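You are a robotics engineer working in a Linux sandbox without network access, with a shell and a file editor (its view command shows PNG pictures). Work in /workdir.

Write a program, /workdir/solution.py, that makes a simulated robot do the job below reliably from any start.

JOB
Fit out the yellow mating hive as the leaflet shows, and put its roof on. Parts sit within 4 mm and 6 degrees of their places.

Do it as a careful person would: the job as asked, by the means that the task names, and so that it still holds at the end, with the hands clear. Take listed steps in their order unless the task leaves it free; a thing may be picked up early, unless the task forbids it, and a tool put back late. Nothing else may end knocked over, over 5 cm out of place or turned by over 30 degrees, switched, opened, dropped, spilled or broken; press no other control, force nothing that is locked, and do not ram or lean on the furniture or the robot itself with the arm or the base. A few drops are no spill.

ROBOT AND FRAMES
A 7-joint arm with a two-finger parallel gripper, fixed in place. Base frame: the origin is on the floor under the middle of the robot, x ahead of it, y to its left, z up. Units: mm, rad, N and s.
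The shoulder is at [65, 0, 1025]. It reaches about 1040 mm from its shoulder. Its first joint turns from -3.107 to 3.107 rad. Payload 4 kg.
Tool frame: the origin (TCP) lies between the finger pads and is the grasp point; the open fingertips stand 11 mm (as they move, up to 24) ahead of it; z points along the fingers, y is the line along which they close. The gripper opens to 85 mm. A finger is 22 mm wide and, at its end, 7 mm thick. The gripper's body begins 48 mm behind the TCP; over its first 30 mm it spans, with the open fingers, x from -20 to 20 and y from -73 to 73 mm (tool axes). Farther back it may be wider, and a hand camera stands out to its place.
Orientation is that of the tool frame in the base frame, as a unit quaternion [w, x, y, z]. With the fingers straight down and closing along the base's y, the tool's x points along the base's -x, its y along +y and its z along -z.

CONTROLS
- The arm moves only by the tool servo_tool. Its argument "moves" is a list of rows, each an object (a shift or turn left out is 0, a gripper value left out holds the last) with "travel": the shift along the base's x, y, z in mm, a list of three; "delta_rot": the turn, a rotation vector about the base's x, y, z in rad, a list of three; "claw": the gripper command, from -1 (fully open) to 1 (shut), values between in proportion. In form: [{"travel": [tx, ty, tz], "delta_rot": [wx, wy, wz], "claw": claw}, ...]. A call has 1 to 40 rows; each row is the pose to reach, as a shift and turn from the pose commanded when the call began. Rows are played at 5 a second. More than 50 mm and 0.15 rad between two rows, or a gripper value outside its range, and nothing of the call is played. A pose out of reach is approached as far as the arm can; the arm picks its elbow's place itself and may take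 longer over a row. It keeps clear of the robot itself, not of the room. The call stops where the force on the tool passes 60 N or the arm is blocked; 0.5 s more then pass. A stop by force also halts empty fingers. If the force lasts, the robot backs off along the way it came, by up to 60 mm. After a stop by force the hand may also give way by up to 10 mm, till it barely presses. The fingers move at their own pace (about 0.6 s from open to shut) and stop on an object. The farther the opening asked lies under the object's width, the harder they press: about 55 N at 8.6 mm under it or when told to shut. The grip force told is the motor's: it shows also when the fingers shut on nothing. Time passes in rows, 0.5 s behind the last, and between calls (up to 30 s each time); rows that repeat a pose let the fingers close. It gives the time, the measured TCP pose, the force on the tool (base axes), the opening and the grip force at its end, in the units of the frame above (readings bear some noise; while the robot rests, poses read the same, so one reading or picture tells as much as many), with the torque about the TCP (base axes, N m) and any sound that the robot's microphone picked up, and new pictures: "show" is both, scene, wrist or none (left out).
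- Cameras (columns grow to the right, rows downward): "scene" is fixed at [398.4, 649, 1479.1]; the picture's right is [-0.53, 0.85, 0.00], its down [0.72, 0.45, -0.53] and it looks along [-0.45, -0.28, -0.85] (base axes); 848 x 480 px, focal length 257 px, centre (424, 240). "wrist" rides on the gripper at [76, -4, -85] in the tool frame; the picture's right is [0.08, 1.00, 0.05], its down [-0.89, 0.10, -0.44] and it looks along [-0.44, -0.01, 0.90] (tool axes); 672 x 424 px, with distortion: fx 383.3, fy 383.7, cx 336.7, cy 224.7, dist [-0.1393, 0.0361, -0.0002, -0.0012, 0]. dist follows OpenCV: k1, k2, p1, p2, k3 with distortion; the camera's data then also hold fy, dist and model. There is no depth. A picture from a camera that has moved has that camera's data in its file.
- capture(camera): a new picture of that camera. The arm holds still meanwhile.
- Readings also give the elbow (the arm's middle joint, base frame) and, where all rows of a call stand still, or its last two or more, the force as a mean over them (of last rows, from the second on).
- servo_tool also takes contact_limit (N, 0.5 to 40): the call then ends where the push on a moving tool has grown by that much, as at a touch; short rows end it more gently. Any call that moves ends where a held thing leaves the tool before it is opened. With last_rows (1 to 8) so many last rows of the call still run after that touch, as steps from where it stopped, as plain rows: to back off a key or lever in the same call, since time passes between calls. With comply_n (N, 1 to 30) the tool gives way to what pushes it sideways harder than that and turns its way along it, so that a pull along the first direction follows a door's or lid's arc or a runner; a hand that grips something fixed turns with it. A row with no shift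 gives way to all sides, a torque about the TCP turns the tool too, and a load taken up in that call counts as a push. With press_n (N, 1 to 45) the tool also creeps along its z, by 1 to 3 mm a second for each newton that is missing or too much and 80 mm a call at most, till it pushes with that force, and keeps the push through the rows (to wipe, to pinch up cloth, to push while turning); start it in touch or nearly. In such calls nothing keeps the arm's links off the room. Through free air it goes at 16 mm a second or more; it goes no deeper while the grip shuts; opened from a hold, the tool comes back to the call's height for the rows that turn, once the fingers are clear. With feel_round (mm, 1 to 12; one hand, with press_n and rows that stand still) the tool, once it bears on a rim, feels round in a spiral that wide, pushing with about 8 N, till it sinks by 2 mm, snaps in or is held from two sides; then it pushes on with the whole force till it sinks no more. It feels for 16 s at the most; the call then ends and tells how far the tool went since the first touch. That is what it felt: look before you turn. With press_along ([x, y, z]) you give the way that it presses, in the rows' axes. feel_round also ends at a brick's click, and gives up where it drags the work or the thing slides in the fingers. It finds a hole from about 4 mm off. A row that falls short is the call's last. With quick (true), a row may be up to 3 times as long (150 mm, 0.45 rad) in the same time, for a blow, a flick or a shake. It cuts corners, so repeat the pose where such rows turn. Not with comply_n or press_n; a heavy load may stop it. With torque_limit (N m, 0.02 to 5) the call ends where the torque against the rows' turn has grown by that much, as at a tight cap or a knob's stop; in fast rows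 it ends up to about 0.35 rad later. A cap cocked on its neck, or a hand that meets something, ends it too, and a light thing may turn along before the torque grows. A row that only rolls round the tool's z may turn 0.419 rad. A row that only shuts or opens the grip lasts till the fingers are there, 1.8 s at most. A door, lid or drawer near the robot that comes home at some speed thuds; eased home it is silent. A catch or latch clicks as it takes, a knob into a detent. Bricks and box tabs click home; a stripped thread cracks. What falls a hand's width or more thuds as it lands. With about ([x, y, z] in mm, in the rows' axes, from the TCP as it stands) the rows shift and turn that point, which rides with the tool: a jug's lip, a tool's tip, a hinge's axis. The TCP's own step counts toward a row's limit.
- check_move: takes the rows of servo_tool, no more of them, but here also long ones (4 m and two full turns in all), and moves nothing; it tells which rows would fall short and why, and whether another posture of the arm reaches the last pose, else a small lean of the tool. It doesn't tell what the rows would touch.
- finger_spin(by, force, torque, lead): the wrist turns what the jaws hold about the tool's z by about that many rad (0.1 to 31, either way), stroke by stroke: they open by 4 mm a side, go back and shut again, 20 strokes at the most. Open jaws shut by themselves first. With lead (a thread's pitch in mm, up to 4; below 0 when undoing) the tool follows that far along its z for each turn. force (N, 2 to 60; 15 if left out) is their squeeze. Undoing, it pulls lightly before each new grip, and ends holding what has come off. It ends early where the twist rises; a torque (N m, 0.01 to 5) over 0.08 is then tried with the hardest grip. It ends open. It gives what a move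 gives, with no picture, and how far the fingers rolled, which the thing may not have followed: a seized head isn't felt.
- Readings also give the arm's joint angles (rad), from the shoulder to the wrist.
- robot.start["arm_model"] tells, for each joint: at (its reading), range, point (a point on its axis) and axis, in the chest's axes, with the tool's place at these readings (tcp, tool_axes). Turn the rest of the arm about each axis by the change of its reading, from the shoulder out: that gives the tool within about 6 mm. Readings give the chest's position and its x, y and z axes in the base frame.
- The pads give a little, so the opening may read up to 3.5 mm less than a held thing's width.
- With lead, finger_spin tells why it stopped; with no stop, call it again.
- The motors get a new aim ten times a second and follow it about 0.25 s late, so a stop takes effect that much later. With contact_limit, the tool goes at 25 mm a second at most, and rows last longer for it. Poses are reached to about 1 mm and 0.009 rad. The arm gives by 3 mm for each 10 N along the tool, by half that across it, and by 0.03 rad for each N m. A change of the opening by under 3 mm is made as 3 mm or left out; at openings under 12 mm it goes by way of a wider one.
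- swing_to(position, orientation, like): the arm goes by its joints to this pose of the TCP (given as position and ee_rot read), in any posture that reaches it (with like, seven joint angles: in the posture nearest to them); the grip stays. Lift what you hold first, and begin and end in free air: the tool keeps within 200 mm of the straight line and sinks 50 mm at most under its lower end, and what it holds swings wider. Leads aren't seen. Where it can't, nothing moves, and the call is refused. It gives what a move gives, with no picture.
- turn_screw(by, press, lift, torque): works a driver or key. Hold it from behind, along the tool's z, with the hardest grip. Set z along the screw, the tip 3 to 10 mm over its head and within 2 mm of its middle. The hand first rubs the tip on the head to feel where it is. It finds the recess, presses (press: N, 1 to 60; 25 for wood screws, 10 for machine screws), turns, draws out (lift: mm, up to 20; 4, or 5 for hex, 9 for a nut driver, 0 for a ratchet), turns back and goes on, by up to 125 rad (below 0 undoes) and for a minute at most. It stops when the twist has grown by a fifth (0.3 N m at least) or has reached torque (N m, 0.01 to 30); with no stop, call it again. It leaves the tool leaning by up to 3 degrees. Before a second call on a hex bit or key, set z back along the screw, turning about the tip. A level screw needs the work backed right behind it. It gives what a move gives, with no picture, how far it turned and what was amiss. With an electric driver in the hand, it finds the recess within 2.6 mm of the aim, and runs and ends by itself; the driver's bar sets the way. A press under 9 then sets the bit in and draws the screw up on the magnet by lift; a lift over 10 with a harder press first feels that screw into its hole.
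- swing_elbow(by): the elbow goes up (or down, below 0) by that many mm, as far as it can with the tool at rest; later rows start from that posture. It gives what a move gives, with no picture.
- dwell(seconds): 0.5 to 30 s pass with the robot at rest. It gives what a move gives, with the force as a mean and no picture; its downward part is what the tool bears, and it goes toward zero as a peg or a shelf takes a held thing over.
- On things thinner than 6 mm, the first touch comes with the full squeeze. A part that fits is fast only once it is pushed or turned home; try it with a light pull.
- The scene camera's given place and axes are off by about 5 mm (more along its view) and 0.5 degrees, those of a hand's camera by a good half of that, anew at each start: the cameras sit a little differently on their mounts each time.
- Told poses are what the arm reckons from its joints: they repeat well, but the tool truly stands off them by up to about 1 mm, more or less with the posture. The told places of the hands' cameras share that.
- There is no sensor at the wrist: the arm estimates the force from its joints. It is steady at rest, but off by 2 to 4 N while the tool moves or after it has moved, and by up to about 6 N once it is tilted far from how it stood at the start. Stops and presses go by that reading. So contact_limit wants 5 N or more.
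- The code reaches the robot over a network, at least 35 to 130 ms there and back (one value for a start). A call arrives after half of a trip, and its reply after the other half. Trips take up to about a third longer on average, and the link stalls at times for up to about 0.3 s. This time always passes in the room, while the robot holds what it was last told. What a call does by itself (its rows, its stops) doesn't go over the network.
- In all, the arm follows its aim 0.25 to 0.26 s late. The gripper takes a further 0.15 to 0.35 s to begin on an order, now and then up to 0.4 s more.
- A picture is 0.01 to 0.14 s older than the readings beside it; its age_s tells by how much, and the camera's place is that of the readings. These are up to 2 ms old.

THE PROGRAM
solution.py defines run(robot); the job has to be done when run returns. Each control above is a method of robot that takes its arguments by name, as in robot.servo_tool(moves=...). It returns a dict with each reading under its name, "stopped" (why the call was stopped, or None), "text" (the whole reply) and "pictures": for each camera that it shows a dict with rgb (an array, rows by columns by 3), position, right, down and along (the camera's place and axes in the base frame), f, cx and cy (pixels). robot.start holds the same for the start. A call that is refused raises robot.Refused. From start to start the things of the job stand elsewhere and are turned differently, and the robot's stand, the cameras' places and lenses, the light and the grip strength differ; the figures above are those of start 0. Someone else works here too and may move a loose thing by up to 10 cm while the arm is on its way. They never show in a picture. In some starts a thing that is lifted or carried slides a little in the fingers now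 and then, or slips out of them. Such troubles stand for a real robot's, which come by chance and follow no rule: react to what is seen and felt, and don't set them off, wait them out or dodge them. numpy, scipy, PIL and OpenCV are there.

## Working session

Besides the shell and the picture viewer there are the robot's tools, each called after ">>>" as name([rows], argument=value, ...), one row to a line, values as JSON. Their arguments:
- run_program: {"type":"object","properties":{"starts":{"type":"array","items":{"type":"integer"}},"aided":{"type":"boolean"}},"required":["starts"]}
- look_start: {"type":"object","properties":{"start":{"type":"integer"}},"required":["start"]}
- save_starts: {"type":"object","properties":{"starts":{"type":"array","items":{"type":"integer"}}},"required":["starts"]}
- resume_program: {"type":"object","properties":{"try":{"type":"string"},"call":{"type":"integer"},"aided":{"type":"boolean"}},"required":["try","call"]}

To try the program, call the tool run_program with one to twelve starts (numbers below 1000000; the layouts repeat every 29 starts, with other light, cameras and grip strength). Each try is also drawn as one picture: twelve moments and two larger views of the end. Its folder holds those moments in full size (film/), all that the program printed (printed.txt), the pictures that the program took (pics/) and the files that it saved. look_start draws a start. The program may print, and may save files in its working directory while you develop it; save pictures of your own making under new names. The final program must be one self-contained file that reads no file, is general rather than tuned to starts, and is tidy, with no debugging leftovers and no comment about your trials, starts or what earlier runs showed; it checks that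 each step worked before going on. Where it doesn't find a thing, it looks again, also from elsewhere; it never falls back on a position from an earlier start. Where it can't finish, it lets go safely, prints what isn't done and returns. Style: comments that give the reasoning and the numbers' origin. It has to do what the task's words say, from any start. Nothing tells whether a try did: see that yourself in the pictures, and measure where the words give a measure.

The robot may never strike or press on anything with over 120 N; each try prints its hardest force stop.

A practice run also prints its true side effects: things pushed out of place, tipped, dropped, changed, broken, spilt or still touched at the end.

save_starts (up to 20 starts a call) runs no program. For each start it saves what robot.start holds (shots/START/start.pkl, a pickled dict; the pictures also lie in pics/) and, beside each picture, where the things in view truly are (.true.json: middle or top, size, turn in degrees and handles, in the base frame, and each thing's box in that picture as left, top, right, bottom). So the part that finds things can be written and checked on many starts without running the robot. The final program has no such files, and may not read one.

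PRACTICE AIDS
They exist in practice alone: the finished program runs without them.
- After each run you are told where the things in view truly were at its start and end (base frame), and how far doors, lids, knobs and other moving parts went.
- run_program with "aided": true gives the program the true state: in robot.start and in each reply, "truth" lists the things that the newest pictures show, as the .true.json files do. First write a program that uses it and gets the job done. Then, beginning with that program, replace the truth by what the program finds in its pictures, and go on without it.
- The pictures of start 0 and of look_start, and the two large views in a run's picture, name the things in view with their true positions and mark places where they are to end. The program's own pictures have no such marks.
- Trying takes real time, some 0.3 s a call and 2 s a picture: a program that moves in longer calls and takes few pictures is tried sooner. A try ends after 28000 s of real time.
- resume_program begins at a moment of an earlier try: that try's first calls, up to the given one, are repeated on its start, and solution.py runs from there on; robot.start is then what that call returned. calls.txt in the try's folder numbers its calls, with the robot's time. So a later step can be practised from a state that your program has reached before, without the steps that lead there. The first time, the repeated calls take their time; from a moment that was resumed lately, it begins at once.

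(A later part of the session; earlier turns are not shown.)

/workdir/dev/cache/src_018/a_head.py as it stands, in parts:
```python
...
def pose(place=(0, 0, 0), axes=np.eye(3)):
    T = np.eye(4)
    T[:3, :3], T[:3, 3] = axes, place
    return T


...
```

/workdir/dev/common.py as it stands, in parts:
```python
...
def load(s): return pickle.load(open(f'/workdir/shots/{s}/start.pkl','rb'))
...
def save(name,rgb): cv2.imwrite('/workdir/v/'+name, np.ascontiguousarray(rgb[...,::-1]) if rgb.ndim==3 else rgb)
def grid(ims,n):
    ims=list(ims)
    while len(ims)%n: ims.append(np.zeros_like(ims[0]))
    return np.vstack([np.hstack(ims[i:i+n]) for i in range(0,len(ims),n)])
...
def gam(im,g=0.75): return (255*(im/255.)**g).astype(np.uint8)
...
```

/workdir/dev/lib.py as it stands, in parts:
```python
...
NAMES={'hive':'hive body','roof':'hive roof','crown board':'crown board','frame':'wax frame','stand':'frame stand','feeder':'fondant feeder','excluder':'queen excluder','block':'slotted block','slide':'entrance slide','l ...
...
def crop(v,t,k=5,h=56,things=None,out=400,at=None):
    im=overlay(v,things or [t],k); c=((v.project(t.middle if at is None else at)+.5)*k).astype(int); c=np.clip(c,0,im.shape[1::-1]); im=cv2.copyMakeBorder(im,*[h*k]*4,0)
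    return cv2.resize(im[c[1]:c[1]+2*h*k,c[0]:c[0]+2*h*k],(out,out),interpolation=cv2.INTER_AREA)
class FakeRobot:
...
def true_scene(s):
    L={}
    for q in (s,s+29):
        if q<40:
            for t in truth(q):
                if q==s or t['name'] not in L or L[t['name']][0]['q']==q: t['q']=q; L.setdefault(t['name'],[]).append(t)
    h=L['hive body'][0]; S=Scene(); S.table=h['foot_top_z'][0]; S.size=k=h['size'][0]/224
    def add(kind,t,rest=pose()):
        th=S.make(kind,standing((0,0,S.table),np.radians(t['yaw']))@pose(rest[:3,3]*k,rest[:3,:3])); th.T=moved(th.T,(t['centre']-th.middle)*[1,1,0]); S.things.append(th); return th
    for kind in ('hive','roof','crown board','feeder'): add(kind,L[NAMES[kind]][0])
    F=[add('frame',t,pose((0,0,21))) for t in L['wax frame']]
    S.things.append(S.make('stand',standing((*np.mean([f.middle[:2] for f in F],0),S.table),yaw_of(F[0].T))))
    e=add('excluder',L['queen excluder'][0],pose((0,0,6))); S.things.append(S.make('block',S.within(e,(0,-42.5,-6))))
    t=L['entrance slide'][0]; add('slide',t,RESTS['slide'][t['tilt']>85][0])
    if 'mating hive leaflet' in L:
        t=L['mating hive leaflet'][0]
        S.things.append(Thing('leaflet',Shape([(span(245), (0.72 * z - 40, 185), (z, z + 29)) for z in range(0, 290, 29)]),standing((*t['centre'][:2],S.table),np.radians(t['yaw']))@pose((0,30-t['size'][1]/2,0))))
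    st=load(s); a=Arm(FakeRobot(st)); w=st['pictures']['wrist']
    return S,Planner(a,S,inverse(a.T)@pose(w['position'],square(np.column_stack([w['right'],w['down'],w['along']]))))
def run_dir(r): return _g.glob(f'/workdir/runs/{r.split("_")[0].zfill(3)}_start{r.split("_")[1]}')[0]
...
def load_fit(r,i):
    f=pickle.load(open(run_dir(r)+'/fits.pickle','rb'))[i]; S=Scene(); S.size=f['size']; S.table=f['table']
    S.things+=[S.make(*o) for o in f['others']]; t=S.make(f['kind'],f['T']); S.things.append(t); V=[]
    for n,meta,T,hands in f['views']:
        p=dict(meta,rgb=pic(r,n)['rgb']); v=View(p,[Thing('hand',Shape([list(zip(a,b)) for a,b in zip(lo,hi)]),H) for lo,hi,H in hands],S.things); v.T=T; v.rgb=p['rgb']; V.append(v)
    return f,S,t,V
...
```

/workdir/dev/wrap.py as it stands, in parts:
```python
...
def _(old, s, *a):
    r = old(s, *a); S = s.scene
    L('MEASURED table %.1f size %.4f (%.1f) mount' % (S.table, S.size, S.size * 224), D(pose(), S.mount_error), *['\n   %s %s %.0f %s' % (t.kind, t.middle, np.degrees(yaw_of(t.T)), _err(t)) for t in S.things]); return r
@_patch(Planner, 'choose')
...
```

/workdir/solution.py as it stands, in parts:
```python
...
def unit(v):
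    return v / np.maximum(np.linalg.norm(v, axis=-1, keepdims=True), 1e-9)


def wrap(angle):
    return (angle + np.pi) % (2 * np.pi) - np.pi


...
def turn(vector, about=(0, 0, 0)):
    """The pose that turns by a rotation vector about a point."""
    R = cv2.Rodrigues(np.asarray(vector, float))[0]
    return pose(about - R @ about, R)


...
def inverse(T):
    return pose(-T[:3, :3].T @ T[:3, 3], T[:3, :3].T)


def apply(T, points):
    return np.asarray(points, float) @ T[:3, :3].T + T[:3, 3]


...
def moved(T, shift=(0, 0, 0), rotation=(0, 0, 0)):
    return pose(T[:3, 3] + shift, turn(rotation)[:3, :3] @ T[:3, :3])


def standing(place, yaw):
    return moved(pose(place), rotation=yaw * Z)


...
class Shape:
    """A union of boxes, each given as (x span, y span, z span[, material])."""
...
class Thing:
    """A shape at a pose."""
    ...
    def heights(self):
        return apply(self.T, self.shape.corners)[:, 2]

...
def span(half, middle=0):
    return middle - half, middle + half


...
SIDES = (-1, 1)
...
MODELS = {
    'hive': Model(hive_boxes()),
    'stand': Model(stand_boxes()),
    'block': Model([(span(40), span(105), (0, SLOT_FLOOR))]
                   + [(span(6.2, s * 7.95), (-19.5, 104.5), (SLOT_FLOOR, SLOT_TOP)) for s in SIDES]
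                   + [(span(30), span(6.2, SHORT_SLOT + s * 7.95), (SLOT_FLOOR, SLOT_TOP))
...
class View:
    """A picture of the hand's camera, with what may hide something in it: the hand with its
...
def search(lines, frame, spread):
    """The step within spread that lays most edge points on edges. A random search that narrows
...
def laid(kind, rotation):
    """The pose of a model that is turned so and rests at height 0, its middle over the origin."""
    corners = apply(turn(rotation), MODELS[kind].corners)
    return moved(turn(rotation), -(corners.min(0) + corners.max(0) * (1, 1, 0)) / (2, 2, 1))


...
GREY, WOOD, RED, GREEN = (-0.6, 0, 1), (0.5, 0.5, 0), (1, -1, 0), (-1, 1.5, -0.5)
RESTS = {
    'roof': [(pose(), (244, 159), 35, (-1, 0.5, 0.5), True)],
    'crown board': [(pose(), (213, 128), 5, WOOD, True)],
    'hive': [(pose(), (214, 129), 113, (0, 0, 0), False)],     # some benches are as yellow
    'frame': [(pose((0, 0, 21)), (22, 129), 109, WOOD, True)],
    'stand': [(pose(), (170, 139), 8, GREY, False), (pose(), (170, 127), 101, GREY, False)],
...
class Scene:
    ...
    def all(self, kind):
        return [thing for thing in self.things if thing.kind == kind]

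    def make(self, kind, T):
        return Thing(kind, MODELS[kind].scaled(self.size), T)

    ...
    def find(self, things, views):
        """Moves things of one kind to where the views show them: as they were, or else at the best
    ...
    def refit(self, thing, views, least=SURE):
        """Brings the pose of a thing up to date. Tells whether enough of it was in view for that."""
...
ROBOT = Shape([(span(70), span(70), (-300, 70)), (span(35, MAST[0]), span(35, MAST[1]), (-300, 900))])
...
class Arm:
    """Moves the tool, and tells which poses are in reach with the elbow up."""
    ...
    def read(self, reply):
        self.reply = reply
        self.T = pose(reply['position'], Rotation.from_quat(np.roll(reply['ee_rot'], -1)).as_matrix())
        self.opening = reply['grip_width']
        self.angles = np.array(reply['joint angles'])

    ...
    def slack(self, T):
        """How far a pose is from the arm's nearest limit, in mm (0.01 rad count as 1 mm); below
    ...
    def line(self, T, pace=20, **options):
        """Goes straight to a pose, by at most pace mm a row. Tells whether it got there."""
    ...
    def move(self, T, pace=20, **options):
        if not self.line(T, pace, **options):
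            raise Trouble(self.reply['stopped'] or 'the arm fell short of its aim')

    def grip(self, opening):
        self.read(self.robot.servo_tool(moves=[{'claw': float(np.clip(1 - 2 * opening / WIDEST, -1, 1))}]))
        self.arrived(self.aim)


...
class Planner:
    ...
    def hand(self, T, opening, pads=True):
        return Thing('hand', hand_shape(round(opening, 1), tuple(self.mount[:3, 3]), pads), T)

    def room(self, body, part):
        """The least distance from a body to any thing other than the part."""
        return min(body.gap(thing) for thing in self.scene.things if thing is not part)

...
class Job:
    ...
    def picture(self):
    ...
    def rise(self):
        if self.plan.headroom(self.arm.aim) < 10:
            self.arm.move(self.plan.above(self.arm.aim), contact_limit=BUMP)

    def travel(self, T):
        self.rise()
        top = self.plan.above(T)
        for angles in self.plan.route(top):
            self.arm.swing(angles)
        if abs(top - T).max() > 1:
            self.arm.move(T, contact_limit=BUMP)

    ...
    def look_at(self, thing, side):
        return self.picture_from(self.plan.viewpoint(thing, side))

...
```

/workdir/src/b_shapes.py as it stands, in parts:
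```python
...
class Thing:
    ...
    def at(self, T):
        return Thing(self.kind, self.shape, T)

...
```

```bash
cd /workdir && sed -n 1,75p runs/019_start58/log.txt | cut -c1-230 | grep -v "swing \[" | head -70; cat dev/common.py | head -40
```

```text
  find crown board True 0.78 [ 525.5  185.6  744.4]
  find hive True 0.69 [ 358.2  502.2  793.4]
  find frame True 0.70 [ 108.4  614.8  803.9] 0.63 [ 207.5  569.2  803.9] 0.66 [ 160.8  590.4  804.1]
  find stand True 0.50 [ 159.6  590.8  791.5]
  find feeder True 0.73 [ 692.3  113.2  785. ]
  find excluder True 0.32 [ 139.3  823.2  792.6]
  find block True 0.78 [ 114.3  790.7  753.3]
  find slide True 0.75 [-55.1 611.9 744.2]
  find roof True 0.79 [ 609.2  362.   769.4] moved 0
  find crown board True 0.80 [ 518.   184.3  753.2] moved 0
  find hive True 0.77 [ 354.2  496.5  800. ] moved 0
  find frame True 0.74 [ 107.1  611.8  808. ] moved 3 0.72 [ 205.8  567.   807.8] moved 3 0.71 [ 159.2  588.   807.8] moved 3
  find stand True 0.74 [ 157.2  589.   794.2] moved 0
  find feeder True 0.74 [ 689.   113.8  788.6] moved 0
  find excluder True 0.63 [ 137.7  820.2  795.8] moved 3
  find block True 0.79 [ 112.9  787.4  757.2] moved 0
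  find slide True 0.75 [-55.6 609.1 748.2] moved 3
MEASURED table 743.8 size 0.9690 (217.1) mount [-1.5 2.1 -2.2 | -0.3 -0.2 0.2] 
   leaflet [ 612.2  684.5  888.8] -51 ERR 14.2,10.5,21.8/1.1 tilt 0 
   robot [   20.     69.4  1328.5] 0  
   roof [ 609.2  362.   769.4] 142 ERR 0.2,-0.0,0.4/0.3 tilt 0 
   crown board [ 518.   184.3  753.2] 140 ERR 0.0,0.3,0.2/0.5 tilt 0 
   hive [ 354.2  496.5  800. ] -60 ERR 0.2,-0.5,0.0/0.3 tilt 0 
   frame [ 107.1  611.8  808. ] 155 ERR -1.9,0.8,0.0/0.4 tilt 0 
   frame [ 205.8  567.   807.8] 155 ERR -0.2,-0.0,-0.2/0.4 tilt 0 
   frame [ 159.2  588.   807.8] 155 ERR 1.2,-1.0,-0.2/0.4 tilt 0 
   stand [ 157.2  589.   794.2] 155 ERR -0.8,0.0,0.2/0.5 tilt 0 
   feeder [ 689.   113.8  788.6] 165 ERR 1.0,-0.2,0.6/-0.0 tilt 0 
   excluder [ 137.7  820.2  795.8] 147 ERR 0.7,-0.8,-0.2/2.4 tilt 1 
   block [ 112.9  787.4  757.2] -34 ERR -0.1,-0.6,0.2/0.5 tilt 0 
   slide [-55.6 609.1 748.2] 52 ERR -0.6,-0.9,1.2/-0.5 tilt 76
INSTALL excluder cpu 32
  fit0 excluder r.inspect [25, 27] 0.76(78) 0.71(78) [0.4 0.3 1.1 | -0.2 -0.4 -1.6] ERR 0.2,-0.8,0.9/0.8 tilt 1
  choose 80+77 [  0.    5.9  95.2] lean 28 w 3 True hive
TAKE excluder cpu 33
   #28 t82 grip [ 120.  786.  913.] e [-0.1 -0.2  0.1] [-2.   0.8  4.2] F [2.1, -0.8, 2.9] w 26.8
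   #30 t87 line [ 123.  797.  885.] e [-0.5  0.1  0.3] [-3.4 -5.6  2.9] F [0.7, -1.6, 2.6] w 26.8
  fit1 excluder r.take [25, 27, 31] 0.75(78) 0.74(78) 0.68(98) [0.1 0.0 0.2 | -0.1 -0.4 -0.2] ERR 0.1,-0.8,1.1/0.6 tilt 1
   #32 t88 line [ 126.  802.  872.] e [-0.3  0.4 -0.8] [-2.2  1.2 -2.1] F [3.1, -1.1, 2.6] w 26.8
   #33 t91 line [ 135.  814.  845.] e [ 0.1 -0.2 -0.1] [-2.2  1.2 -2.1] F [1.4, 0.2, 2.9] w 26.8
   #34 t92 grip [ 134.  814.  846.] e [-0.1 -0.1  0.4] [ 0.4  0.3 -1.9] F [1.2, 0.2, 3.2] w 2.9
   #35 t94 line [ 134.  814.  890.] e [-0.7 -0.1  0.3] [ 0.4  0.3 -1.9] F [-0.8, -1.0, -0.3] w 2.9
PUT cpu 33
   #36 t98 line [ 134.  814.  970.] e [-0.2 -0.6 -0.5] [-2.2  1.2 -2.1] F [1.3, 0.5, 1.7] w 2.9
TROUBLE the part has slipped out of the fingers
TAKE_STOCK cpu 33
PUT_BACK cpu 33
   #38 t101 grip [ 256.  740.  987.] e [-2.8  1.3  0.2] [-0.8  1.8  0.2] F [1.7, -0.2, 1.0] w 0.0
   #39 t102 grip [ 256.  740.  987.] e [-2.8  1.3  0.3] [-0.8  1.8  0.2] F [1.8, -0.2, 1.0] w 85.1
  find roof True 0.60 [ 608.   361.8  769.3] moved 1
  find crown board True 0.79 [ 518.2  182.9  753.3] moved 1
import pickle, json, numpy as np, cv2, os
def load(s): return pickle.load(open(f'/workdir/shots/{s}/start.pkl','rb'))
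def truth(s):
    out=[];seen=set()
    for c in ('scene','wrist'):
        for t in json.load(open(f'/workdir/shots/{s}/pics/000_{c}.true.json'))['things']:
            k=(t['name'],tuple(t['centre']))
            if k not in seen: seen.add(k); t['cam']=c; out.append(t)
    return out
def save(name,rgb): cv2.imwrite('/workdir/v/'+name, np.ascontiguousarray(rgb[...,::-1]) if rgb.ndim==3 else rgb)
def grid(ims,n):
    ims=list(ims)
    while len(ims)%n: ims.append(np.zeros_like(ims[0]))
    return np.vstack([np.hstack(ims[i:i+n]) for i in range(0,len(ims),n)])
import glob
def pk(run): return [dict(pickle.load(open(f,'rb')),name=os.path.basename(f)[:-4]) for f in sorted(glob.glob(f'/workdir/runs/{run}*/*.pkl'))]
def up(im,k): return cv2.resize(im,None,fx=k,fy=k,interpolation=cv2.INTER_CUBIC)
def gam(im,g=0.75): return (255*(im/255.)**g).astype(np.uint8)
def lab(im,t):
    im=np.ascontiguousarray(im).copy(); cv2.putText(im,str(t),(5,20),0,0.6,(255,0,255),2); return im
```

```bash
cd /workdir && ls runs/019_start58/film; ls runs/019_start58/pics | head -30; grep -c . runs/019_start72/log.txt; grep -n "out of reach\|TROUBLE\|choose" runs/019_start72/log.txt | cut -c1-260
```

```text
00_0s.png
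01_52s.png
02_74s.png
03_98s.png
04_119s.png
05_150s.png
06_178s.png
07_227s.png
08_271s.png
09_343s.png
10_403s.png
11_474s.png
000_scene.json
000_scene.png
000_wrist.json
000_wrist.png
005_wrist.json
005_wrist.png
009_wrist.json
009_wrist.png
011_wrist.json
011_wrist.png
014_wrist.json
014_wrist.png
016_wrist.json
016_wrist.png
020_wrist.json
020_wrist.png
024_wrist.json
024_wrist.png
028_wrist.json
028_wrist.png
032_wrist.json
032_wrist.png
035_wrist.json
035_wrist.png
040_wrist.json
040_wrist.png
053_wrist.json
053_wrist.png
055_wrist.json
055_wrist.png
621
51:  choose 87+94 [  0.    5.8  97. ] lean 28 w 3 True hive
94:  choose 127+124 [  0.    0.   93.7] lean 0 w 12 True hive
109:TROUBLE the part has slipped out of the fingers
131:  choose 127+124 [  0.    0.   93.7] lean 0 w 12 True hive
170:  choose 127+94 [   0.     0.   100.6] lean 0 w 22 True hive
207:  choose 127+105 [   0.     0.   100.6] lean 0 w 22 True hive
217:TROUBLE the part has slipped out of the fingers
239:  choose 127+105 [   0.     0.   100.6] lean 0 w 22 True hive
277:  choose 127+105 [   0.     0.   100.6] lean 0 w 22 True hive
315:  choose 97+59 [  0.   14.4  70.9] lean 85 w 44 True block
337:   #248 t555 line [  506.   191.  1007.] e [ 49.5  14.7 -56.2] [-288.5  -33.4   65. ] F [0.4, 0.3, -1.2] w 43.5 out of reach, approached as far as the arm can: row 1 (row 1: joint 4 at its end (1 is at the shoulder); short by 20.0 mm and 0.07 rad)
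338:TROUBLE the arm fell short of its aim
345:   #252 t559 line [ 512.  185.  963.] e [ 6.1  7.7 -0.5] [ 16.    9.2   7. ] F [1.2, -0.6, -0.8] w 43.5 out of reach, approached as far as the arm can: row 1 (row 1: joint 4 at its end (1 is at the shoulder); short by 10.0 mm and 0.035 rad)
346:TROUBLE the arm fell short of its aim
352:   #257 t563 line [ 510.  184.  954.] e [ 4.8  2.1 -6.7] [ 8.   7.9  1.3] F [0.9, -0.1, -0.1] w 43.5 out of reach, approached as far as the arm can: row 1 (row 1: joint 4 at its end (1 is at the shoulder); short by 9.0 mm and 0.0 rad)
353:TROUBLE the arm fell short of its aim
360:   #263 t569 line [  481.   174.  1016.] e [ 45.4  20.  -52.1] [-85.4 -47.   48.3] F [-0.2, -1.0, -0.4] w 43.5 out of reach, approached as far as the arm can: row 1 (row 1: joint 4 at its end (1 is at the shoulder); short by 18.0 mm and 0.035 rad)
361:TROUBLE the arm fell short of its aim
363:   #265 t571 line [  483.   174.  1008.] e [   1.6    0.1  201.7] [ 7.3  3.4  9.9] F [0.6, -0.2, -1.0] w 43.5 out of reach, approached as far as the arm can: row 1 (row 1: joint 4 at its end (1 is at the shoulder); short by 11.0 mm and 0.0 rad)
366:   #267 t572 line [  480.   168.  1011.] e [ 27.9  22.4 -13.9] [-1.9  8.3 -1.4] F [0.5, 0.5, -0.7] w 54.8 out of reach, approached as far as the arm can: row 1 (row 1: joint 4 at its end (1 is at the shoulder); short by 8.0 mm and 0.0 rad)
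370:TROUBLE the arm has no free way there
390:  choose 83+96 [  0.   17.   42.4] lean 75 w 44 True None
403:TROUBLE the part has slipped out of the fingers
423:  choose 103+113 [  0.   14.4  68.4] lean 95 w 44 True None
450:  choose 101+121 [  0.    8.3  81.5] lean 35 w 44 True block
509:  choose 77+92 [  0.  -13.5  91.6] lean 5 w 16 True hive
548:  choose 95+127 [  0.    0.   30.7] lean 0 w 18 True hive
588:  choose 127+127 [  0.    0.   60.8] lean 0 w 22 True hive
```

```bash
cd /workdir && sed -n 313,346p runs/019_start72/log.txt | cut -c1-200; python - <<'P'
import pickle,numpy as np
np.set_printoptions(suppress=True,precision=3)
s=pickle.load(open('runs/019_start72/start.pickle','rb'))
m=s['arm_model']; print(np.array(m['range'])); print(np.array(m['point'])); print(m['tcp'])
P
```

```text
   #226 t506 swing [ 246.  600.  911.] e [ 0.5  0.2  0.4] [-4.1  2.1  2.4] F [-1.2, -0.5, 0.4] w 85.3
  fit44 slide r.inspect [224, 227] 0.78(78) 0.77(75) [0.1 -0.2 -0.2 | -0.0 0.0 -0.1] ERR -0.3,-0.3,0.5/-0.3 tilt 76
  choose 97+59 [  0.   14.4  70.9] lean 85 w 44 True block
   #228 t512 swing [ 506.  134.  905.] e [-0.5 -0.1  0.4] [ 1.6 -0.1 -0.7] F [-0.4, 0.6, 0.2] w 85.3
   #230 t515 swing [ 551.  200.  912.] e [ 0.  -0.1 -0.5] [ 0.9 -1.9  4.7] F [-1.5, -1.2, 0.6] w 85.3
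   #231 t518 swing [ 575.  232.  923.] e [-0.1  0.  -0. ] [ 0.3 -2.7  0.5] F [-1.8, -0.4, 0.2] w 85.3
  fit45 block r.inspect [229, 232] 0.63(80) [1.6 -0.0 0.0 | -0.0 0.0 -0.0] 
TAKE slide cpu 73
   #233 t520 grip [ 575.  232.  923.] e [ 0.2 -0.5 -0.3] [ 0.3 -2.7  0.5] F [-1.3, 0.3, -0.2] w 68.4
   #234 t523 swing [ 217.  673.  882.] e [-0.4  0.3  0.2] [ 0.5 -1.8 -0.7] F [-1.2, -0.1, 0.2] w 68.4
   #235 t526 line [ 220.  682.  808.] e [ 0.3  0.  -0.5] [-1.4  0.4 -0.6] F [-1.4, 0.0, 0.8] w 68.4
  fit46 slide r.take [224, 227, 236] 0.78(78) 0.76(75) 0.73(92) [0.0 0.1 -0.0 | 0.1 -0.0 -0.1] ERR -0.3,-0.3,0.6/-0.3 tilt 76
   #237 t528 line [ 218.  682.  796.] e [-0.1  0.4  0.8] [ 0.   2.8 -0.4] F [-1.2, -0.5, 1.6] w 68.4
   #238 t530 line [ 213.  682.  764.] e [-0.2 -0.3 -0.2] [ 0.   2.8 -0.4] F [-0.6, -0.6, 0.6] w 68.4
   #239 t532 grip [ 213.  682.  764.] e [-0.  -0.2  0.2] [ 0.   2.8 -0.4] F [-0.7, -0.2, 0.5] w 43.5
   #240 t534 line [ 213.  682.  790.] e [ 0.1 -0.2  0.9] [ 2.   2.6 -0.6] F [-0.9, -0.7, 0.6] w 43.5
PUT cpu 73
   #241 t538 line [ 210.  672.  896.] e [ 0.  -0.2  0.4] [ 2.   2.6 -0.6] F [-0.4, -1.3, -0.7] w 43.5
   #242 t540 swing [  193.   594.  1025.] e [-0.1 -0.1 -0.4] [-2.   0.1  0.2] F [-1.2, -0.6, 0.5] w 43.5
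   #243 t544 swing [ 562.  467.  924.] e [ 0.3  0.   0.1] [-0.3 -1.2  2.6] F [-1.3, 0.0, 0.8] w 43.5
   #244 t548 swing [ 624.  261.  920.] e [ 0.2 -0.   0.1] [-5.9  3.6  4. ] F [1.1, -0.8, -0.7] w 43.5
   #245 t549 line [ 592.  229.  936.] e [-0.3 -0.3  0.3] [-0.2 -2.1 -2.8] F [0.3, -0.8, -0.3] w 43.5
   #246 t550 line [ 550.  207.  965.] e [-0.6  0.   0.9] [-3.4  1.1  2.7] F [1.0, -0.4, -0.8] w 43.5
   #247 t554 line [  505.   191.  1008.] e [ 1.7 -0.   0.8] [ 3.5  3.4  6.1] F [0.4, 0.6, -1.3] w 43.5
   #248 t555 line [  506.   191.  1007.] e [ 49.5  14.7 -56.2] [-288.5  -33.4   65. ] F [0.4, 0.3, -1.2] w 43.5 out of reach, approached as far as the arm can: row 1 (row 1: joint 4 at its end (1 is a
TROUBLE the arm fell short of its aim
TAKE_STOCK cpu 73
PUT_BACK cpu 73
   #249 t556 grip [  506.   191.  1007.] e [ 0.  0.  0.] [-1.2 -0.3  1.4] F [0.3, 0.3, -1.2] w 43.5
PUT cpu 74
   #250 t557 line [ 514.  190.  973.] e [-0.8  0.4 -0.2] [-5.2  0.6 -3.9] F [-0.2, 0.2, -0.7] w 43.5
   #251 t558 line [ 512.  185.  963.] e [ 1.4  0.6 -0.1] [-7.1  3.2  1.4] F [1.0, -0.3, -0.7] w 43.5
   #252 t559 line [ 512.  185.  963.] e [ 6.1  7.7 -0.5] [ 16.    9.2   7. ] F [1.2, -0.6, -0.8] w 43.5 out of reach, approached as far as the arm can: row 1 (row 1: joint 4 at its end (1 is at the sh
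TROUBLE the arm fell short of its aim
[[-3.054  3.054]
 [-2.199  2.199]
 [-3.054  3.054]
 [ 0.035  2.531]
 [-3.054  3.054]
 [-2.042  2.042]
 [-3.054  3.054]]
[[  60.     0.  -128.4]
 [  56.9   -4.4    0. ]
 [ 127.5  -61.8  189.8]
 [ 199.1 -108.8  382.1]
 [ 368.6    4.6  338.6]
 [ 456.    59.7  315.2]
 [ 455.9   59.9  147.7]]
[455.8, 59.9, 5.7]
```

View /workdir/runs/019_start58/film/05_150s.png

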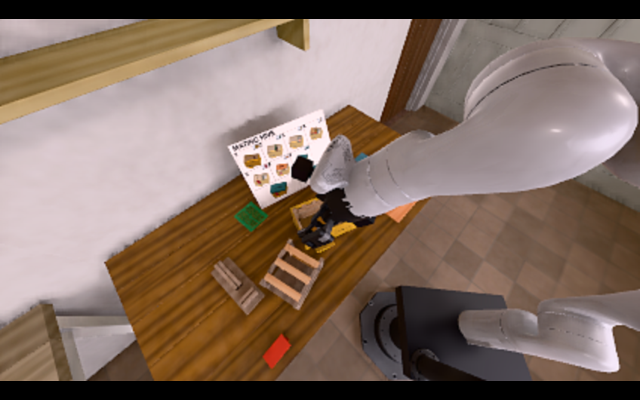

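```bash
cd /workdir && export OMP_NUM_THREADS=1 && cd dev && python - <<'P'
from lib import *
ims=[]
for r,i,v in (('19_58',0,0),('19_58',0,1),('19_68',0,0),('19_68',0,1),('19_60',1,2),('19_63',1,2)):
    f,S,t,V=load_fit(r,i); ims.append(crop(V[v],t,3,110,[t.at(pose((0,0,9999)))],500,t.middle))
save('a.png',grid(ims,3))
P
python - <<'P'
import json
for c in ('scene','wrist'):
  for t in json.load(open(f'/workdir/shots/0/pics/000_{c}.true.json'))['things']: print(c,{k:v for k,v in t.items() if k!='box'})
P
```

```text
scene {'name': 'hive body', 'centre': [354.0, 497.0, 800.0], 'size': [217.0, 163.0, 112.0], 'yaw': -60.0, 'tilt': 0, 'foot_top_z': [744.0, 856.0]}
scene {'name': 'wax frame', 'centre': [109.0, 611.0, 808.0], 'size': [21.0, 125.0, 85.0], 'yaw': 155.0, 'tilt': 0, 'foot_top_z': [765.0, 850.0]}
scene {'name': 'wax frame', 'centre': [158.0, 589.0, 808.0], 'size': [21.0, 125.0, 85.0], 'yaw': 155.0, 'tilt': 0, 'foot_top_z': [765.0, 850.0]}
scene {'name': 'wax frame', 'centre': [206.0, 567.0, 808.0], 'size': [21.0, 125.0, 85.0], 'yaw': 155.0, 'tilt': 0, 'foot_top_z': [765.0, 850.0]}
scene {'name': 'queen excluder', 'centre': [137.0, 821.0, 796.0], 'size': [3.0, 108.0, 94.0], 'yaw': -35.0, 'tilt': 1, 'foot_top_z': [749.0, 843.0]}
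scene {'name': 'entrance slide', 'centre': [-52.0, 607.0, 747.0], 'size': [43.0, 19.0, 81.0], 'yaw': 53.0, 'tilt': 76, 'foot_top_z': [728.0, 766.0]}
scene {'name': 'fondant feeder', 'centre': [688.0, 114.0, 788.0], 'size': [56.0, 106.0, 89.0], 'yaw': -15.0, 'tilt': 0, 'foot_top_z': [744.0, 833.0]}
scene {'name': 'crown board', 'centre': [518.0, 184.0, 753.0], 'size': [206.0, 124.0, 18.0], 'yaw': 140.0, 'tilt': 0, 'foot_top_z': [744.0, 762.0]}
scene {'name': 'hive roof', 'centre': [609.0, 362.0, 769.0], 'size': [236.0, 154.0, 51.0], 'yaw': -38.0, 'tilt': 0, 'foot_top_z': [744.0, 795.0]}
scene {'name': 'frame stand', 'centre': [158.0, 589.0, 794.0], 'size': [164.0, 134.0, 101.0], 'yaw': -25.0, 'tilt': 0, 'foot_top_z': [744.0, 844.0]}
wrist {'name': 'hive body', 'centre': [354.0, 497.0, 800.0], 'size': [217.0, 163.0, 112.0], 'yaw': -60.0, 'tilt': 0, 'foot_top_z': [744.0, 856.0]}
wrist {'name': 'wax frame', 'centre': [109.0, 611.0, 808.0], 'size': [21.0, 125.0, 85.0], 'yaw': 155.0, 'tilt': 0, 'foot_top_z': [765.0, 850.0]}
wrist {'name': 'wax frame', 'centre': [158.0, 589.0, 808.0], 'size': [21.0, 125.0, 85.0], 'yaw': 155.0, 'tilt': 0, 'foot_top_z': [765.0, 850.0]}
wrist {'name': 'wax frame', 'centre': [206.0, 567.0, 808.0], 'size': [21.0, 125.0, 85.0], 'yaw': 155.0, 'tilt': 0, 'foot_top_z': [765.0, 850.0]}
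wrist {'name': 'queen excluder', 'centre': [137.0, 821.0, 796.0], 'size': [3.0, 108.0, 94.0], 'yaw': -35.0, 'tilt': 1, 'foot_top_z': [749.0, 843.0]}
wrist {'name': 'entrance slide', 'centre': [-52.0, 607.0, 747.0], 'size': [43.0, 19.0, 81.0], 'yaw': 53.0, 'tilt': 76, 'foot_top_z': [728.0, 766.0]}
wrist {'name': 'fondant feeder', 'centre': [688.0, 114.0, 788.0], 'size': [56.0, 106.0, 89.0], 'yaw': -15.0, 'tilt': 0, 'foot_top_z': [744.0, 833.0]}
wrist {'name': 'crown board', 'centre': [518.0, 184.0, 753.0], 'size': [206.0, 124.0, 18.0], 'yaw': 140.0, 'tilt': 0, 'foot_top_z': [744.0, 762.0]}
wrist {'name': 'hive roof', 'centre': [609.0, 362.0, 769.0], 'size': [236.0, 154.0, 51.0], 'yaw': -38.0, 'tilt': 0, 'foot_top_z': [744.0, 795.0]}
wrist {'name': 'frame stand', 'centre': [158.0, 589.0, 794.0], 'size': [164.0, 134.0, 101.0], 'yaw': -25.0, 'tilt': 0, 'foot_top_z': [744.0, 844.0]}
```

View /workdir/v/a.png

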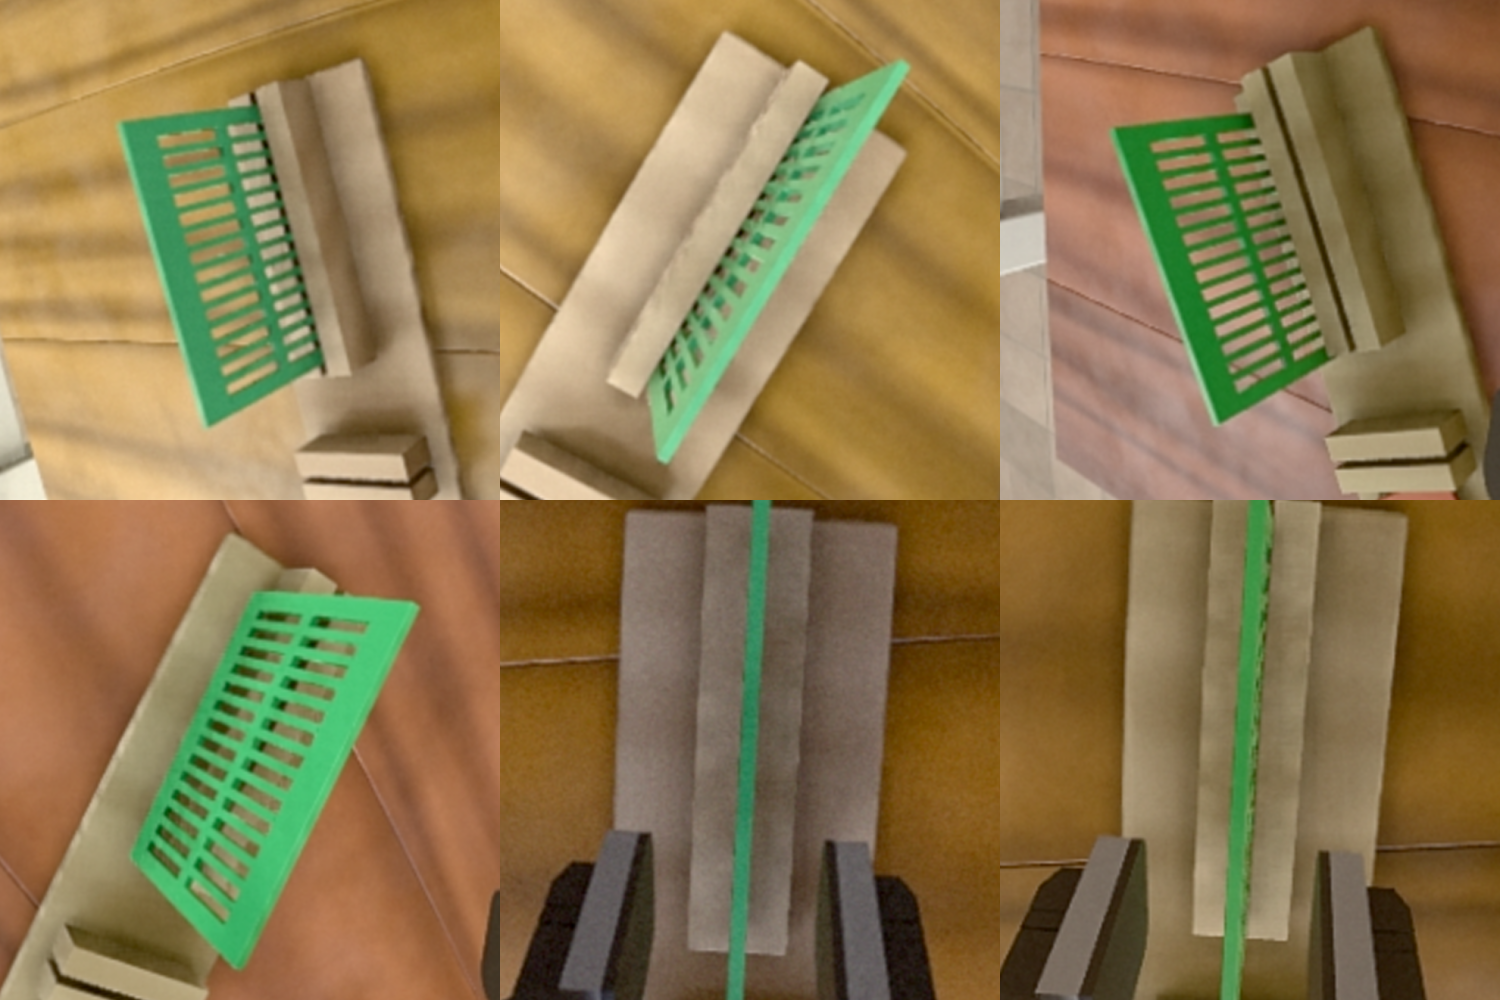

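```bash
cd /workdir && export OMP_NUM_THREADS=1 && cp -r src dev/cache/src_019 && cat > dev/mkres.py <<'P'
# mkres.py RUN STATE body.py : builds solution.py = src + wrap + restored state + body
import sys, base64, zlib, re
from lib import *
r, idx, body = sys.argv[1], int(sys.argv[2]), sys.argv[3]
d = run_dir(r)
if os.path.exists(d + '/states.pickle'):
    st = [s for s in pickle.load(open(d + '/states.pickle', 'rb')) if s['n'] <= idx][-1]
else:
    s0 = pickle.load(open(d + '/start.pickle', 'rb')); a = Arm(FakeRobot(s0))
    f = [f for f in pickle.load(open(d + '/fits.pickle', 'rb')) if f['views'][-1][0] <= idx][-1]
    n, meta, T, _ = f['views'][-1]; told = View(dict(meta, rgb=np.zeros((4, 4, 3))), [], []).told
    m = re.search(r'leaflet \[(.*?)\] (\S+)', open(d + '/log.txt').read())
    L = standing(np.array(m[1].split(), float), np.radians(float(m[2]))) @ pose((0, -102.5, -145))
    things = [(k, T_, False, True) for k, T_ in f['others'] + [(f['kind'], f['T'])]] + [('leaflet', L, False, True)]
    st = dict(n=n, start={k: s0[k] for k in ('arm_model', 'chest position', 'chest axes')}, mount=inverse(a.T) @ View(s0['pictures']['wrist'], [], []).told,
              table=f['table'], size=f['size'], mount_error=inverse(told) @ T, things=things, bench=[t[1][:3, 3] for t in things[:-1]])
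blob = base64.b64encode(zlib.compress(pickle.dumps(st))).decode()
src = ''.join(open(f).read() for f in sorted(_g.glob('/workdir/src/*.py'))) if 0 else ''.join(open(f).read() for f in sorted(glob.glob('/workdir/src/*.py')))
src += open('/workdir/dev/wrap.py').read() + '\n_BLOB = %r\n_N0 = %d\n' % (blob, idx) + open('/workdir/dev/restore.py').read() + open(body).read()
compile(src, 'solution.py', 'exec'); open('/workdir/solution.py', 'w').write(src); print('state at', st['n'])
P
cat > dev/restore.py <<'P'
import base64, zlib
def _run(robot):
    st = pickle.loads(zlib.decompress(base64.b64decode(_BLOB))); _n[0] = _N0
    r = robot.dwell(seconds=0.5); r = dict(r, **st['start']); r['pictures'] = robot.capture(camera='wrist')['pictures']; robot.start = r
    job = Job(robot); S = job.scene; job.plan.mount = st['mount']
    S.table, S.size, S.mount_error, S.bench = st['table'], st['size'], st['mount_error'], st['bench']
    for kind, T, held, found in st['things']:
        t = S.make(kind, T) if kind in MODELS else Thing('leaflet', Shape([(span(245), (0.72 * z - 10, 215), (z, z + 29)) for z in range(0, 290, 29)]), T) if kind == 'leaflet' else None
        if t: t.found, t.holder = found, held or None; S.things.append(t)
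    for t in S.things:
        if t.holder: t.holder = job.hive
    S.things.append(Thing('robot', ROBOT, pose(job.arm.shoulder)))
    body(job)
def tr(kind): return [{k: o[k] for k in ('centre', 'yaw', 'tilt')} for o in _truth[0] or [] if o['name'] == NAMES[kind]]
P
cat > dev/x1.py <<'P'
def body(job):
    S, arm, plan = job.scene, job.arm, job.plan; e = S.all('excluder')[0]
    RESTS['excluder'].append((laid('excluder', np.pi / 2 * Y), (97, 112), 3, GREEN, True))
    e.T = standing((373, 809, S.table), 0) @ RESTS['excluder'][1][0]; e.found = False
    V = [job.look_at(e, s) for s in (Z, Z - Y, Z - X)]
    S.find([e], V); S.refit(e, V); L(e.T, tr('excluder'))
    def flat(place, axis, lean):
        ahead = turn(lean * axis)[:3, :3] @ -Z
        out = []
        for s in SIDES:
            R = np.column_stack([np.cross(s * axis, ahead), s * axis, ahead])
            low = R[:, 0] * (-11 if R[2, 0] > 0.01 else 11 if R[2, 0] < -0.01 else 0)
            out.append(pose(place - 24 * ahead - low, R))
        return out
    best = lambda Ts: max(Ts, key=lambda T: min(arm.slack(T), plan.room(plan.hand(T, 30), e), plan.hand(T, 30, False).heights.min() - S.table))
    k = S.size; axis = unit(e.T[:3, 2] * (1, 1, 0))
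    arm.grip(0)
    first = True
    for y in np.arange(-5, 6, 1.25):
        p = apply(e.T, (0, y * k, 65 * k)); p[2] = S.table + 3 * k
        if first: T0 = best(flat(p, axis, 0.75) + flat(p, axis, -0.75)); p0 = p; job.travel(moved(T0, 20 * Z)); first = False
        T = moved(T0, p - p0)
        arm.move(moved(T, 4 * Z), 5); arm.line(moved(T, -6 * Z), 0.7, contact_limit=6)
        L('y %.1f h %.2f' % (y, arm.T[2, 3] - T[2, 3]), arm.reply['force'])
        if abs(y) < 0.1 or y > 4.9: job.picture()
        arm.move(moved(T, 4 * Z), 5)
    job.rise()
    # corner pinch
    c = min(apply(e.T, e.shape.corners), key=lambda c: np.linalg.norm(c[:2]))
    loc = apply(inverse(e.T), c) - e.shape.middle; inward = -unit(e.T[:3, :3] @ (np.sign(loc) * (0, 1, 1)) * (1, 1, 0))
    p = c + 0 * inward; p[2] = S.table
    T = best(flat(p, np.cross(Z, inward), 0)); arm.grip(30); job.travel(moved(T, 20 * Z))
    arm.line(moved(T, -5 * Z), 1, contact_limit=6); L('touch h %.2f' % (arm.T[2, 3] - T[2, 3])); arm.move(moved(arm.T, 0.8 * Z)); job.picture(); L(tr('excluder'))
    arm.grip(18); job.picture(); L(tr('excluder')); arm.grip(0); job.picture(); L(tr('excluder'))
    arm.line(moved(arm.aim, 30 * Z), 3); job.picture(); L(tr('excluder'))
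P
cd dev && python mkres.py 19_58 39 x1.py
```

```text
state at 31
```

>>> resume_program(try="019_start58", call=39, aided=true)

```text
start 58: the program ran to its end; ended at 195 s after 50 calls; force stops 0; side effects: none; picture: runs/020_start58/film.png
truly, at the start (base frame, mm): hive body middle [354.0, 497.0, 800.0], turned -60.0 degrees; wax frame middle [109.0, 611.0, 808.0], turned 155.0 degrees; wax frame middle [158.0, 589.0, 808.0], turned 155.0 degrees; wax frame middle [206.0, 567.0, 808.0], turned 155.0 degrees; queen excluder middle [137.0, 821.0, 796.0], turned -35.0 degrees; entrance slide middle [-55.0, 610.0, 747.0], turned 53.0 degrees; fondant feeder middle [688.0, 114.0, 788.0], turned -15.0 degrees; crown board middle [518.0, 184.0, 753.0], turned 140.0 degrees; hive roof middle [609.0, 362.0, 769.0], turned -38.0 degrees
truly, at the end (base frame, mm): hive body middle [354.0, 497.0, 800.0], turned -60.0 degrees; wax frame middle [109.0, 611.0, 808.0], turned 155.0 degrees; wax frame middle [158.0, 589.0, 808.0], turned 155.0 degrees; wax frame middle [206.0, 567.0, 808.0], turned 155.0 degrees; queen excluder middle [374.0, 812.0, 745.0], turned -34.0 degrees; entrance slide middle [-55.0, 610.0, 747.0], turned 53.0 degrees; fondant feeder middle [688.0, 114.0, 788.0], turned -15.0 degrees; crown board middle [518.0, 184.0, 753.0], turned 140.0 degrees; hive roof middle [609.0, 362.0, 769.0], turned -38.0 degrees; frame stand middle [158.0, 589.0, 794.0], turned -25.0 degrees; mating hive leaflet middle [599.0, 673.0, 867.0], turned -52.0 degrees; slotted block middle [113.0, 787.0, 757.0], turned -35.0 degrees
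CRASH
```

```bash
cd /workdir && cut -c1-220 runs/020_start58/log.txt | grep -v "swing \["; ls runs/020_start58/pics; cat runs/020_start58/calls.txt | tail -14
```

```text
  find excluder True 0.77 [ 373.2  808.9  747.2] moved 3
  fit0 excluder r.body [43, 46, 49] 0.82(78) 0.71(69) 0.64(85) [-0.1 0.0 -0.0 | 0.0 0.1 -0.0] ERR 0.2,-0.1,2.3/-39.0 tilt 90
[[  0.   -0.6  -0.8 412.3]
 [ -0.   -0.8   0.6 782.8]
 [ -1.    0.   -0.  747.7]
 [  0.    0.    0.    1. ]] [{'centre': [373.0, 809.0, 745.0], 'yaw': -34.0, 'tilt': 90}]
   #50 t125 grip [ 196.  766.  930.] e [-0.3 -0.4  0.1] [-2.4 -0.6 -0.6] F [3.2, -0.9, 2.2] w 0.0
   #54 t135 line [ 358.  815.  792.] e [ 0.1  0.2 -0.3] [ 2.5  1.7 -0.3] F [0.5, -1.7, 3.1] w 0.0
   #55 t136 line [ 358.  815.  775.] e [-0.1  0.1 -0.4] [ 2.5  1.7 -0.3] F [0.0, -1.0, 3.1] w 0.0
   #56 t140 line [ 358.  815.  772.] e [ 0.4  0.4  6. ] [ 3.1  2.  -2. ] F [0.9, -1.4, 6.2] w 0.0 stopped in row 15: TOUCH
y -5.0 h 0.00 [0.9, -1.4, 6.2]
   #57 t140 line [ 358.  815.  775.] e [ 0.1 -0.3 -1.2] [ 2.5  1.7 -0.3] F [2.1, -1.5, 2.4] w 0.0
   #58 t141 line [ 357.  814.  775.] e [-0.1 -0.4 -0.9] [ 2.5  1.7 -0.3] F [1.8, -0.9, 1.8] w 0.0
   #59 t144 line [ 357.  814.  772.] e [-0.   0.2  6. ] [ 4.   0.4 -2.3] F [2.4, -1.1, 4.7] w 0.0 stopped in row 13: TOUCH
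y -3.8 h 0.00 [2.4, -1.1, 4.7]
   #60 t145 line [ 357.  813.  775.] e [ 0.1 -0.6 -1. ] [ 1.5  1.1 -2.6] F [1.2, -1.1, 3.3] w 0.0
   #61 t146 line [ 357.  813.  776.] e [ 0.  -0.2 -0.3] [ 2.5  1.7 -0.3] F [0.5, -0.1, 1.9] w 0.0
   #62 t149 line [ 357.  814.  772.] e [ 0.   0.7  5.8] [ 4.   0.4 -2.3] F [1.0, -0.7, 3.8] w 0.0 stopped in row 13: TOUCH
y -2.5 h -0.20 [1.0, -0.7, 3.8]
   #63 t150 line [ 357.  812.  776.] e [ 0.  -0.4  0.2] [ 4.   0.4 -2.3] F [2.2, -0.3, 2.6] w 0.0
   #64 t150 line [ 356.  812.  776.] e [-0.4 -0.4  0.3] [ 2.5  1.7 -0.3] F [1.2, -0.9, 2.1] w 0.0
   #65 t154 line [ 356.  812.  772.] e [-0.4  0.   5.9] [ 8.5 -0.2 -0.5] F [2.1, -2.9, 4.2] w 0.0 stopped in row 15: TOUCH
y -1.2 h -0.10 [2.1, -2.9, 4.2]
   #66 t155 line [ 356.  812.  775.] e [ 0.4  0.2 -1.2] [-2.5 -1.  -2.2] F [2.5, 0.8, 2.7] w 0.0
   #67 t156 line [ 356.  811.  776.] e [ 0.3 -0.1 -0.2] [ 0.1 -1.7 -1.9] F [2.6, 0.7, 1.4] w 0.0
   #68 t159 line [ 355.  811.  772.] e [-0.   0.3  6. ] [ 0.1 -1.7 -1.9] F [0.8, -0.7, 3.2] w 0.0 stopped in row 13: TOUCH
y 0.0 h 0.00 [0.8, -0.7, 3.2]
   #70 t160 line [ 355.  811.  775.] e [ 0.1 -0.3 -0.8] [-3.1 -1.3 -0.6] F [1.0, -1.6, 1.8] w 0.0
   #71 t160 line [ 354.  810.  776.] e [-0.3  0.5 -0.1] [-1.6 -2.6 -2.6] F [2.0, -0.9, 1.7] w 0.0
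   #72 t163 line [ 354.  810.  772.] e [-0.4  0.3  6.1] [-1.6 -2.6 -2.6] F [0.6, -1.4, 3.8] w 0.0 stopped in row 10: TOUCH
y 1.2 h 0.10 [0.6, -1.4, 3.8]
   #73 t164 line [ 354.  809.  775.] e [-0.5 -0.5 -0.4] [-3.1 -1.3 -0.6] F [1.1, -0.9, 1.9] w 0.0
   #74 t164 line [ 353.  808.  776.] e [-0.7 -0.4  0. ] [-0.2 -2.7  0.6] F [2.1, -1.5, 3.8] w 0.0
   #75 t168 line [ 354.  810.  772.] e [ 0.2  0.9  5.7] [ 4.6 -2.3 -0.1] F [-0.6, -2.5, 7.6] w 0.0
y 2.5 h -0.30 [-0.6, -2.5, 7.6]
   #76 t169 line [ 354.  809.  776.] e [-0.2 -0.1  0.2] [-0.2 -2.7  0.6] F [3.6, -1.2, 2.3] w 0.0
   #77 t170 line [ 353.  808.  776.] e [-0.6 -0.1  0.3] [-1.6 -2.6 -2.6] F [1.7, 0.2, 2.7] w 0.0
   #78 t173 line [ 353.  809.  772.] e [-0.1  1.2  5.8] [ 4.6 -2.3 -0.1] F [0.5, -1.7, 6.8] w 0.0
y 3.8 h -0.20 [0.5, -1.7, 6.8]
   #79 t174 line [ 353.  808.  776.] e [-0.5 -0.4  0.6] [-0.6 -2.1 -0.3] F [1.7, -0.7, 2.1] w 0.0
   #80 t175 line [ 353.  808.  776.] e [ 0.3  0.6  0.2] [-1.6 -2.6 -2.6] F [1.7, -0.5, 2.4] w 0.0
   #81 t179 line [ 353.  807.  772.] e [ 0.2  0.5  5.9] [ 4.6 -2.3 -0.1] F [-0.1, -0.5, 2.0] w 0.0 stopped in row 15: TOUCH
y 5.0 h -0.10 [-0.1, -0.5, 2.0]
   #83 t180 line [ 352.  806.  775.] e [-0.1 -0.7 -0.8] [ 4.6 -2.3 -0.1] F [1.8, -2.3, 0.2] w 0.0
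   #84 t185 line [ 352.  807.  900.] e [-0.5  0.1  0. ] [ 4.4 -4.4 -2.8] F [2.4, -0.3, 2.4] w 0.0
   #85 t186 grip [ 352.  807.  900.] e [-0.5  0.1 -0.1] [-3.9 -3.8 -1.6] F [1.7, -1.7, 2.7] w 30.0
   #89 t195 line [ 348.  660.  871.] e [-34.1 -77.4  83.4] [ 7.5 -3.5 -3.5] F [1.5, -0.1, 0.2] w 30.0 out of reach, approached as far as the arm can: row 3 (row 3: joint 4 at its end (1 is at the shoulder); short by 21.0
TROUBLE the arm fell short of its aim
Traceback (most recent call last):
  File "solution.py", line 1544, in run
    try: _run(_Proxy(robot))
         ~~~~^^^^^^^^^^^^^^^
  File "solution.py", line 1563, in _run
    body(job)
    ~~~~^^^^^
  File "solution.py", line 1596, in body
    T = best(flat(p, np.cross(Z, inward), 0)); arm.grip(30); job.travel(moved(T, 20 * Z))
                                                             ~~~~~~~~~~^^^^^^^^^^^^^^^^^^
  File "solution.py", line 1222, in travel
    self.arm.move(T, contact_limit=BUMP)
    ~~~~~~~~~~~~~^^^^^^^^^^^^^^^^^^^^^^^
  File "solution.py", line 933, in move
    raise Trouble(self.reply['stopped'] or 'the arm fell short of its aim')
<run_path>.Trouble: the arm fell short of its aim

END real 60 cpu 4 calls 89
054_wrist.json
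054_wrist.png
056_wrist.json
056_wrist.png
060_wrist.json
060_wrist.png
064_wrist.json
064_wrist.png
088_wrist.json
088_wrist.png
103_wrist.json
103_wrist.png
76 168.9 s servo_tool
77 169.7 s servo_tool
78 173.2 s servo_tool
79 174.4 s servo_tool
80 175.1 s servo_tool
81 179.0 s servo_tool
82 179.0 s capture
83 179.8 s servo_tool
84 185.3 s servo_tool
85 186.5 s servo_tool
86 187.5 s swing_to
87 191.6 s swing_to
88 192.6 s swing_to
89 195.0 s servo_tool
```

```bash
cd /workdir/dev && python - <<'P'
from common import *
ims=[gam(cv2.imread(f'/workdir/runs/020_start58/pics/{n}_wrist.png')[...,::-1]) for n in ('056','060','088','103')]
save('a.png',grid(ims,2))
P
```

```text
(no output)
```

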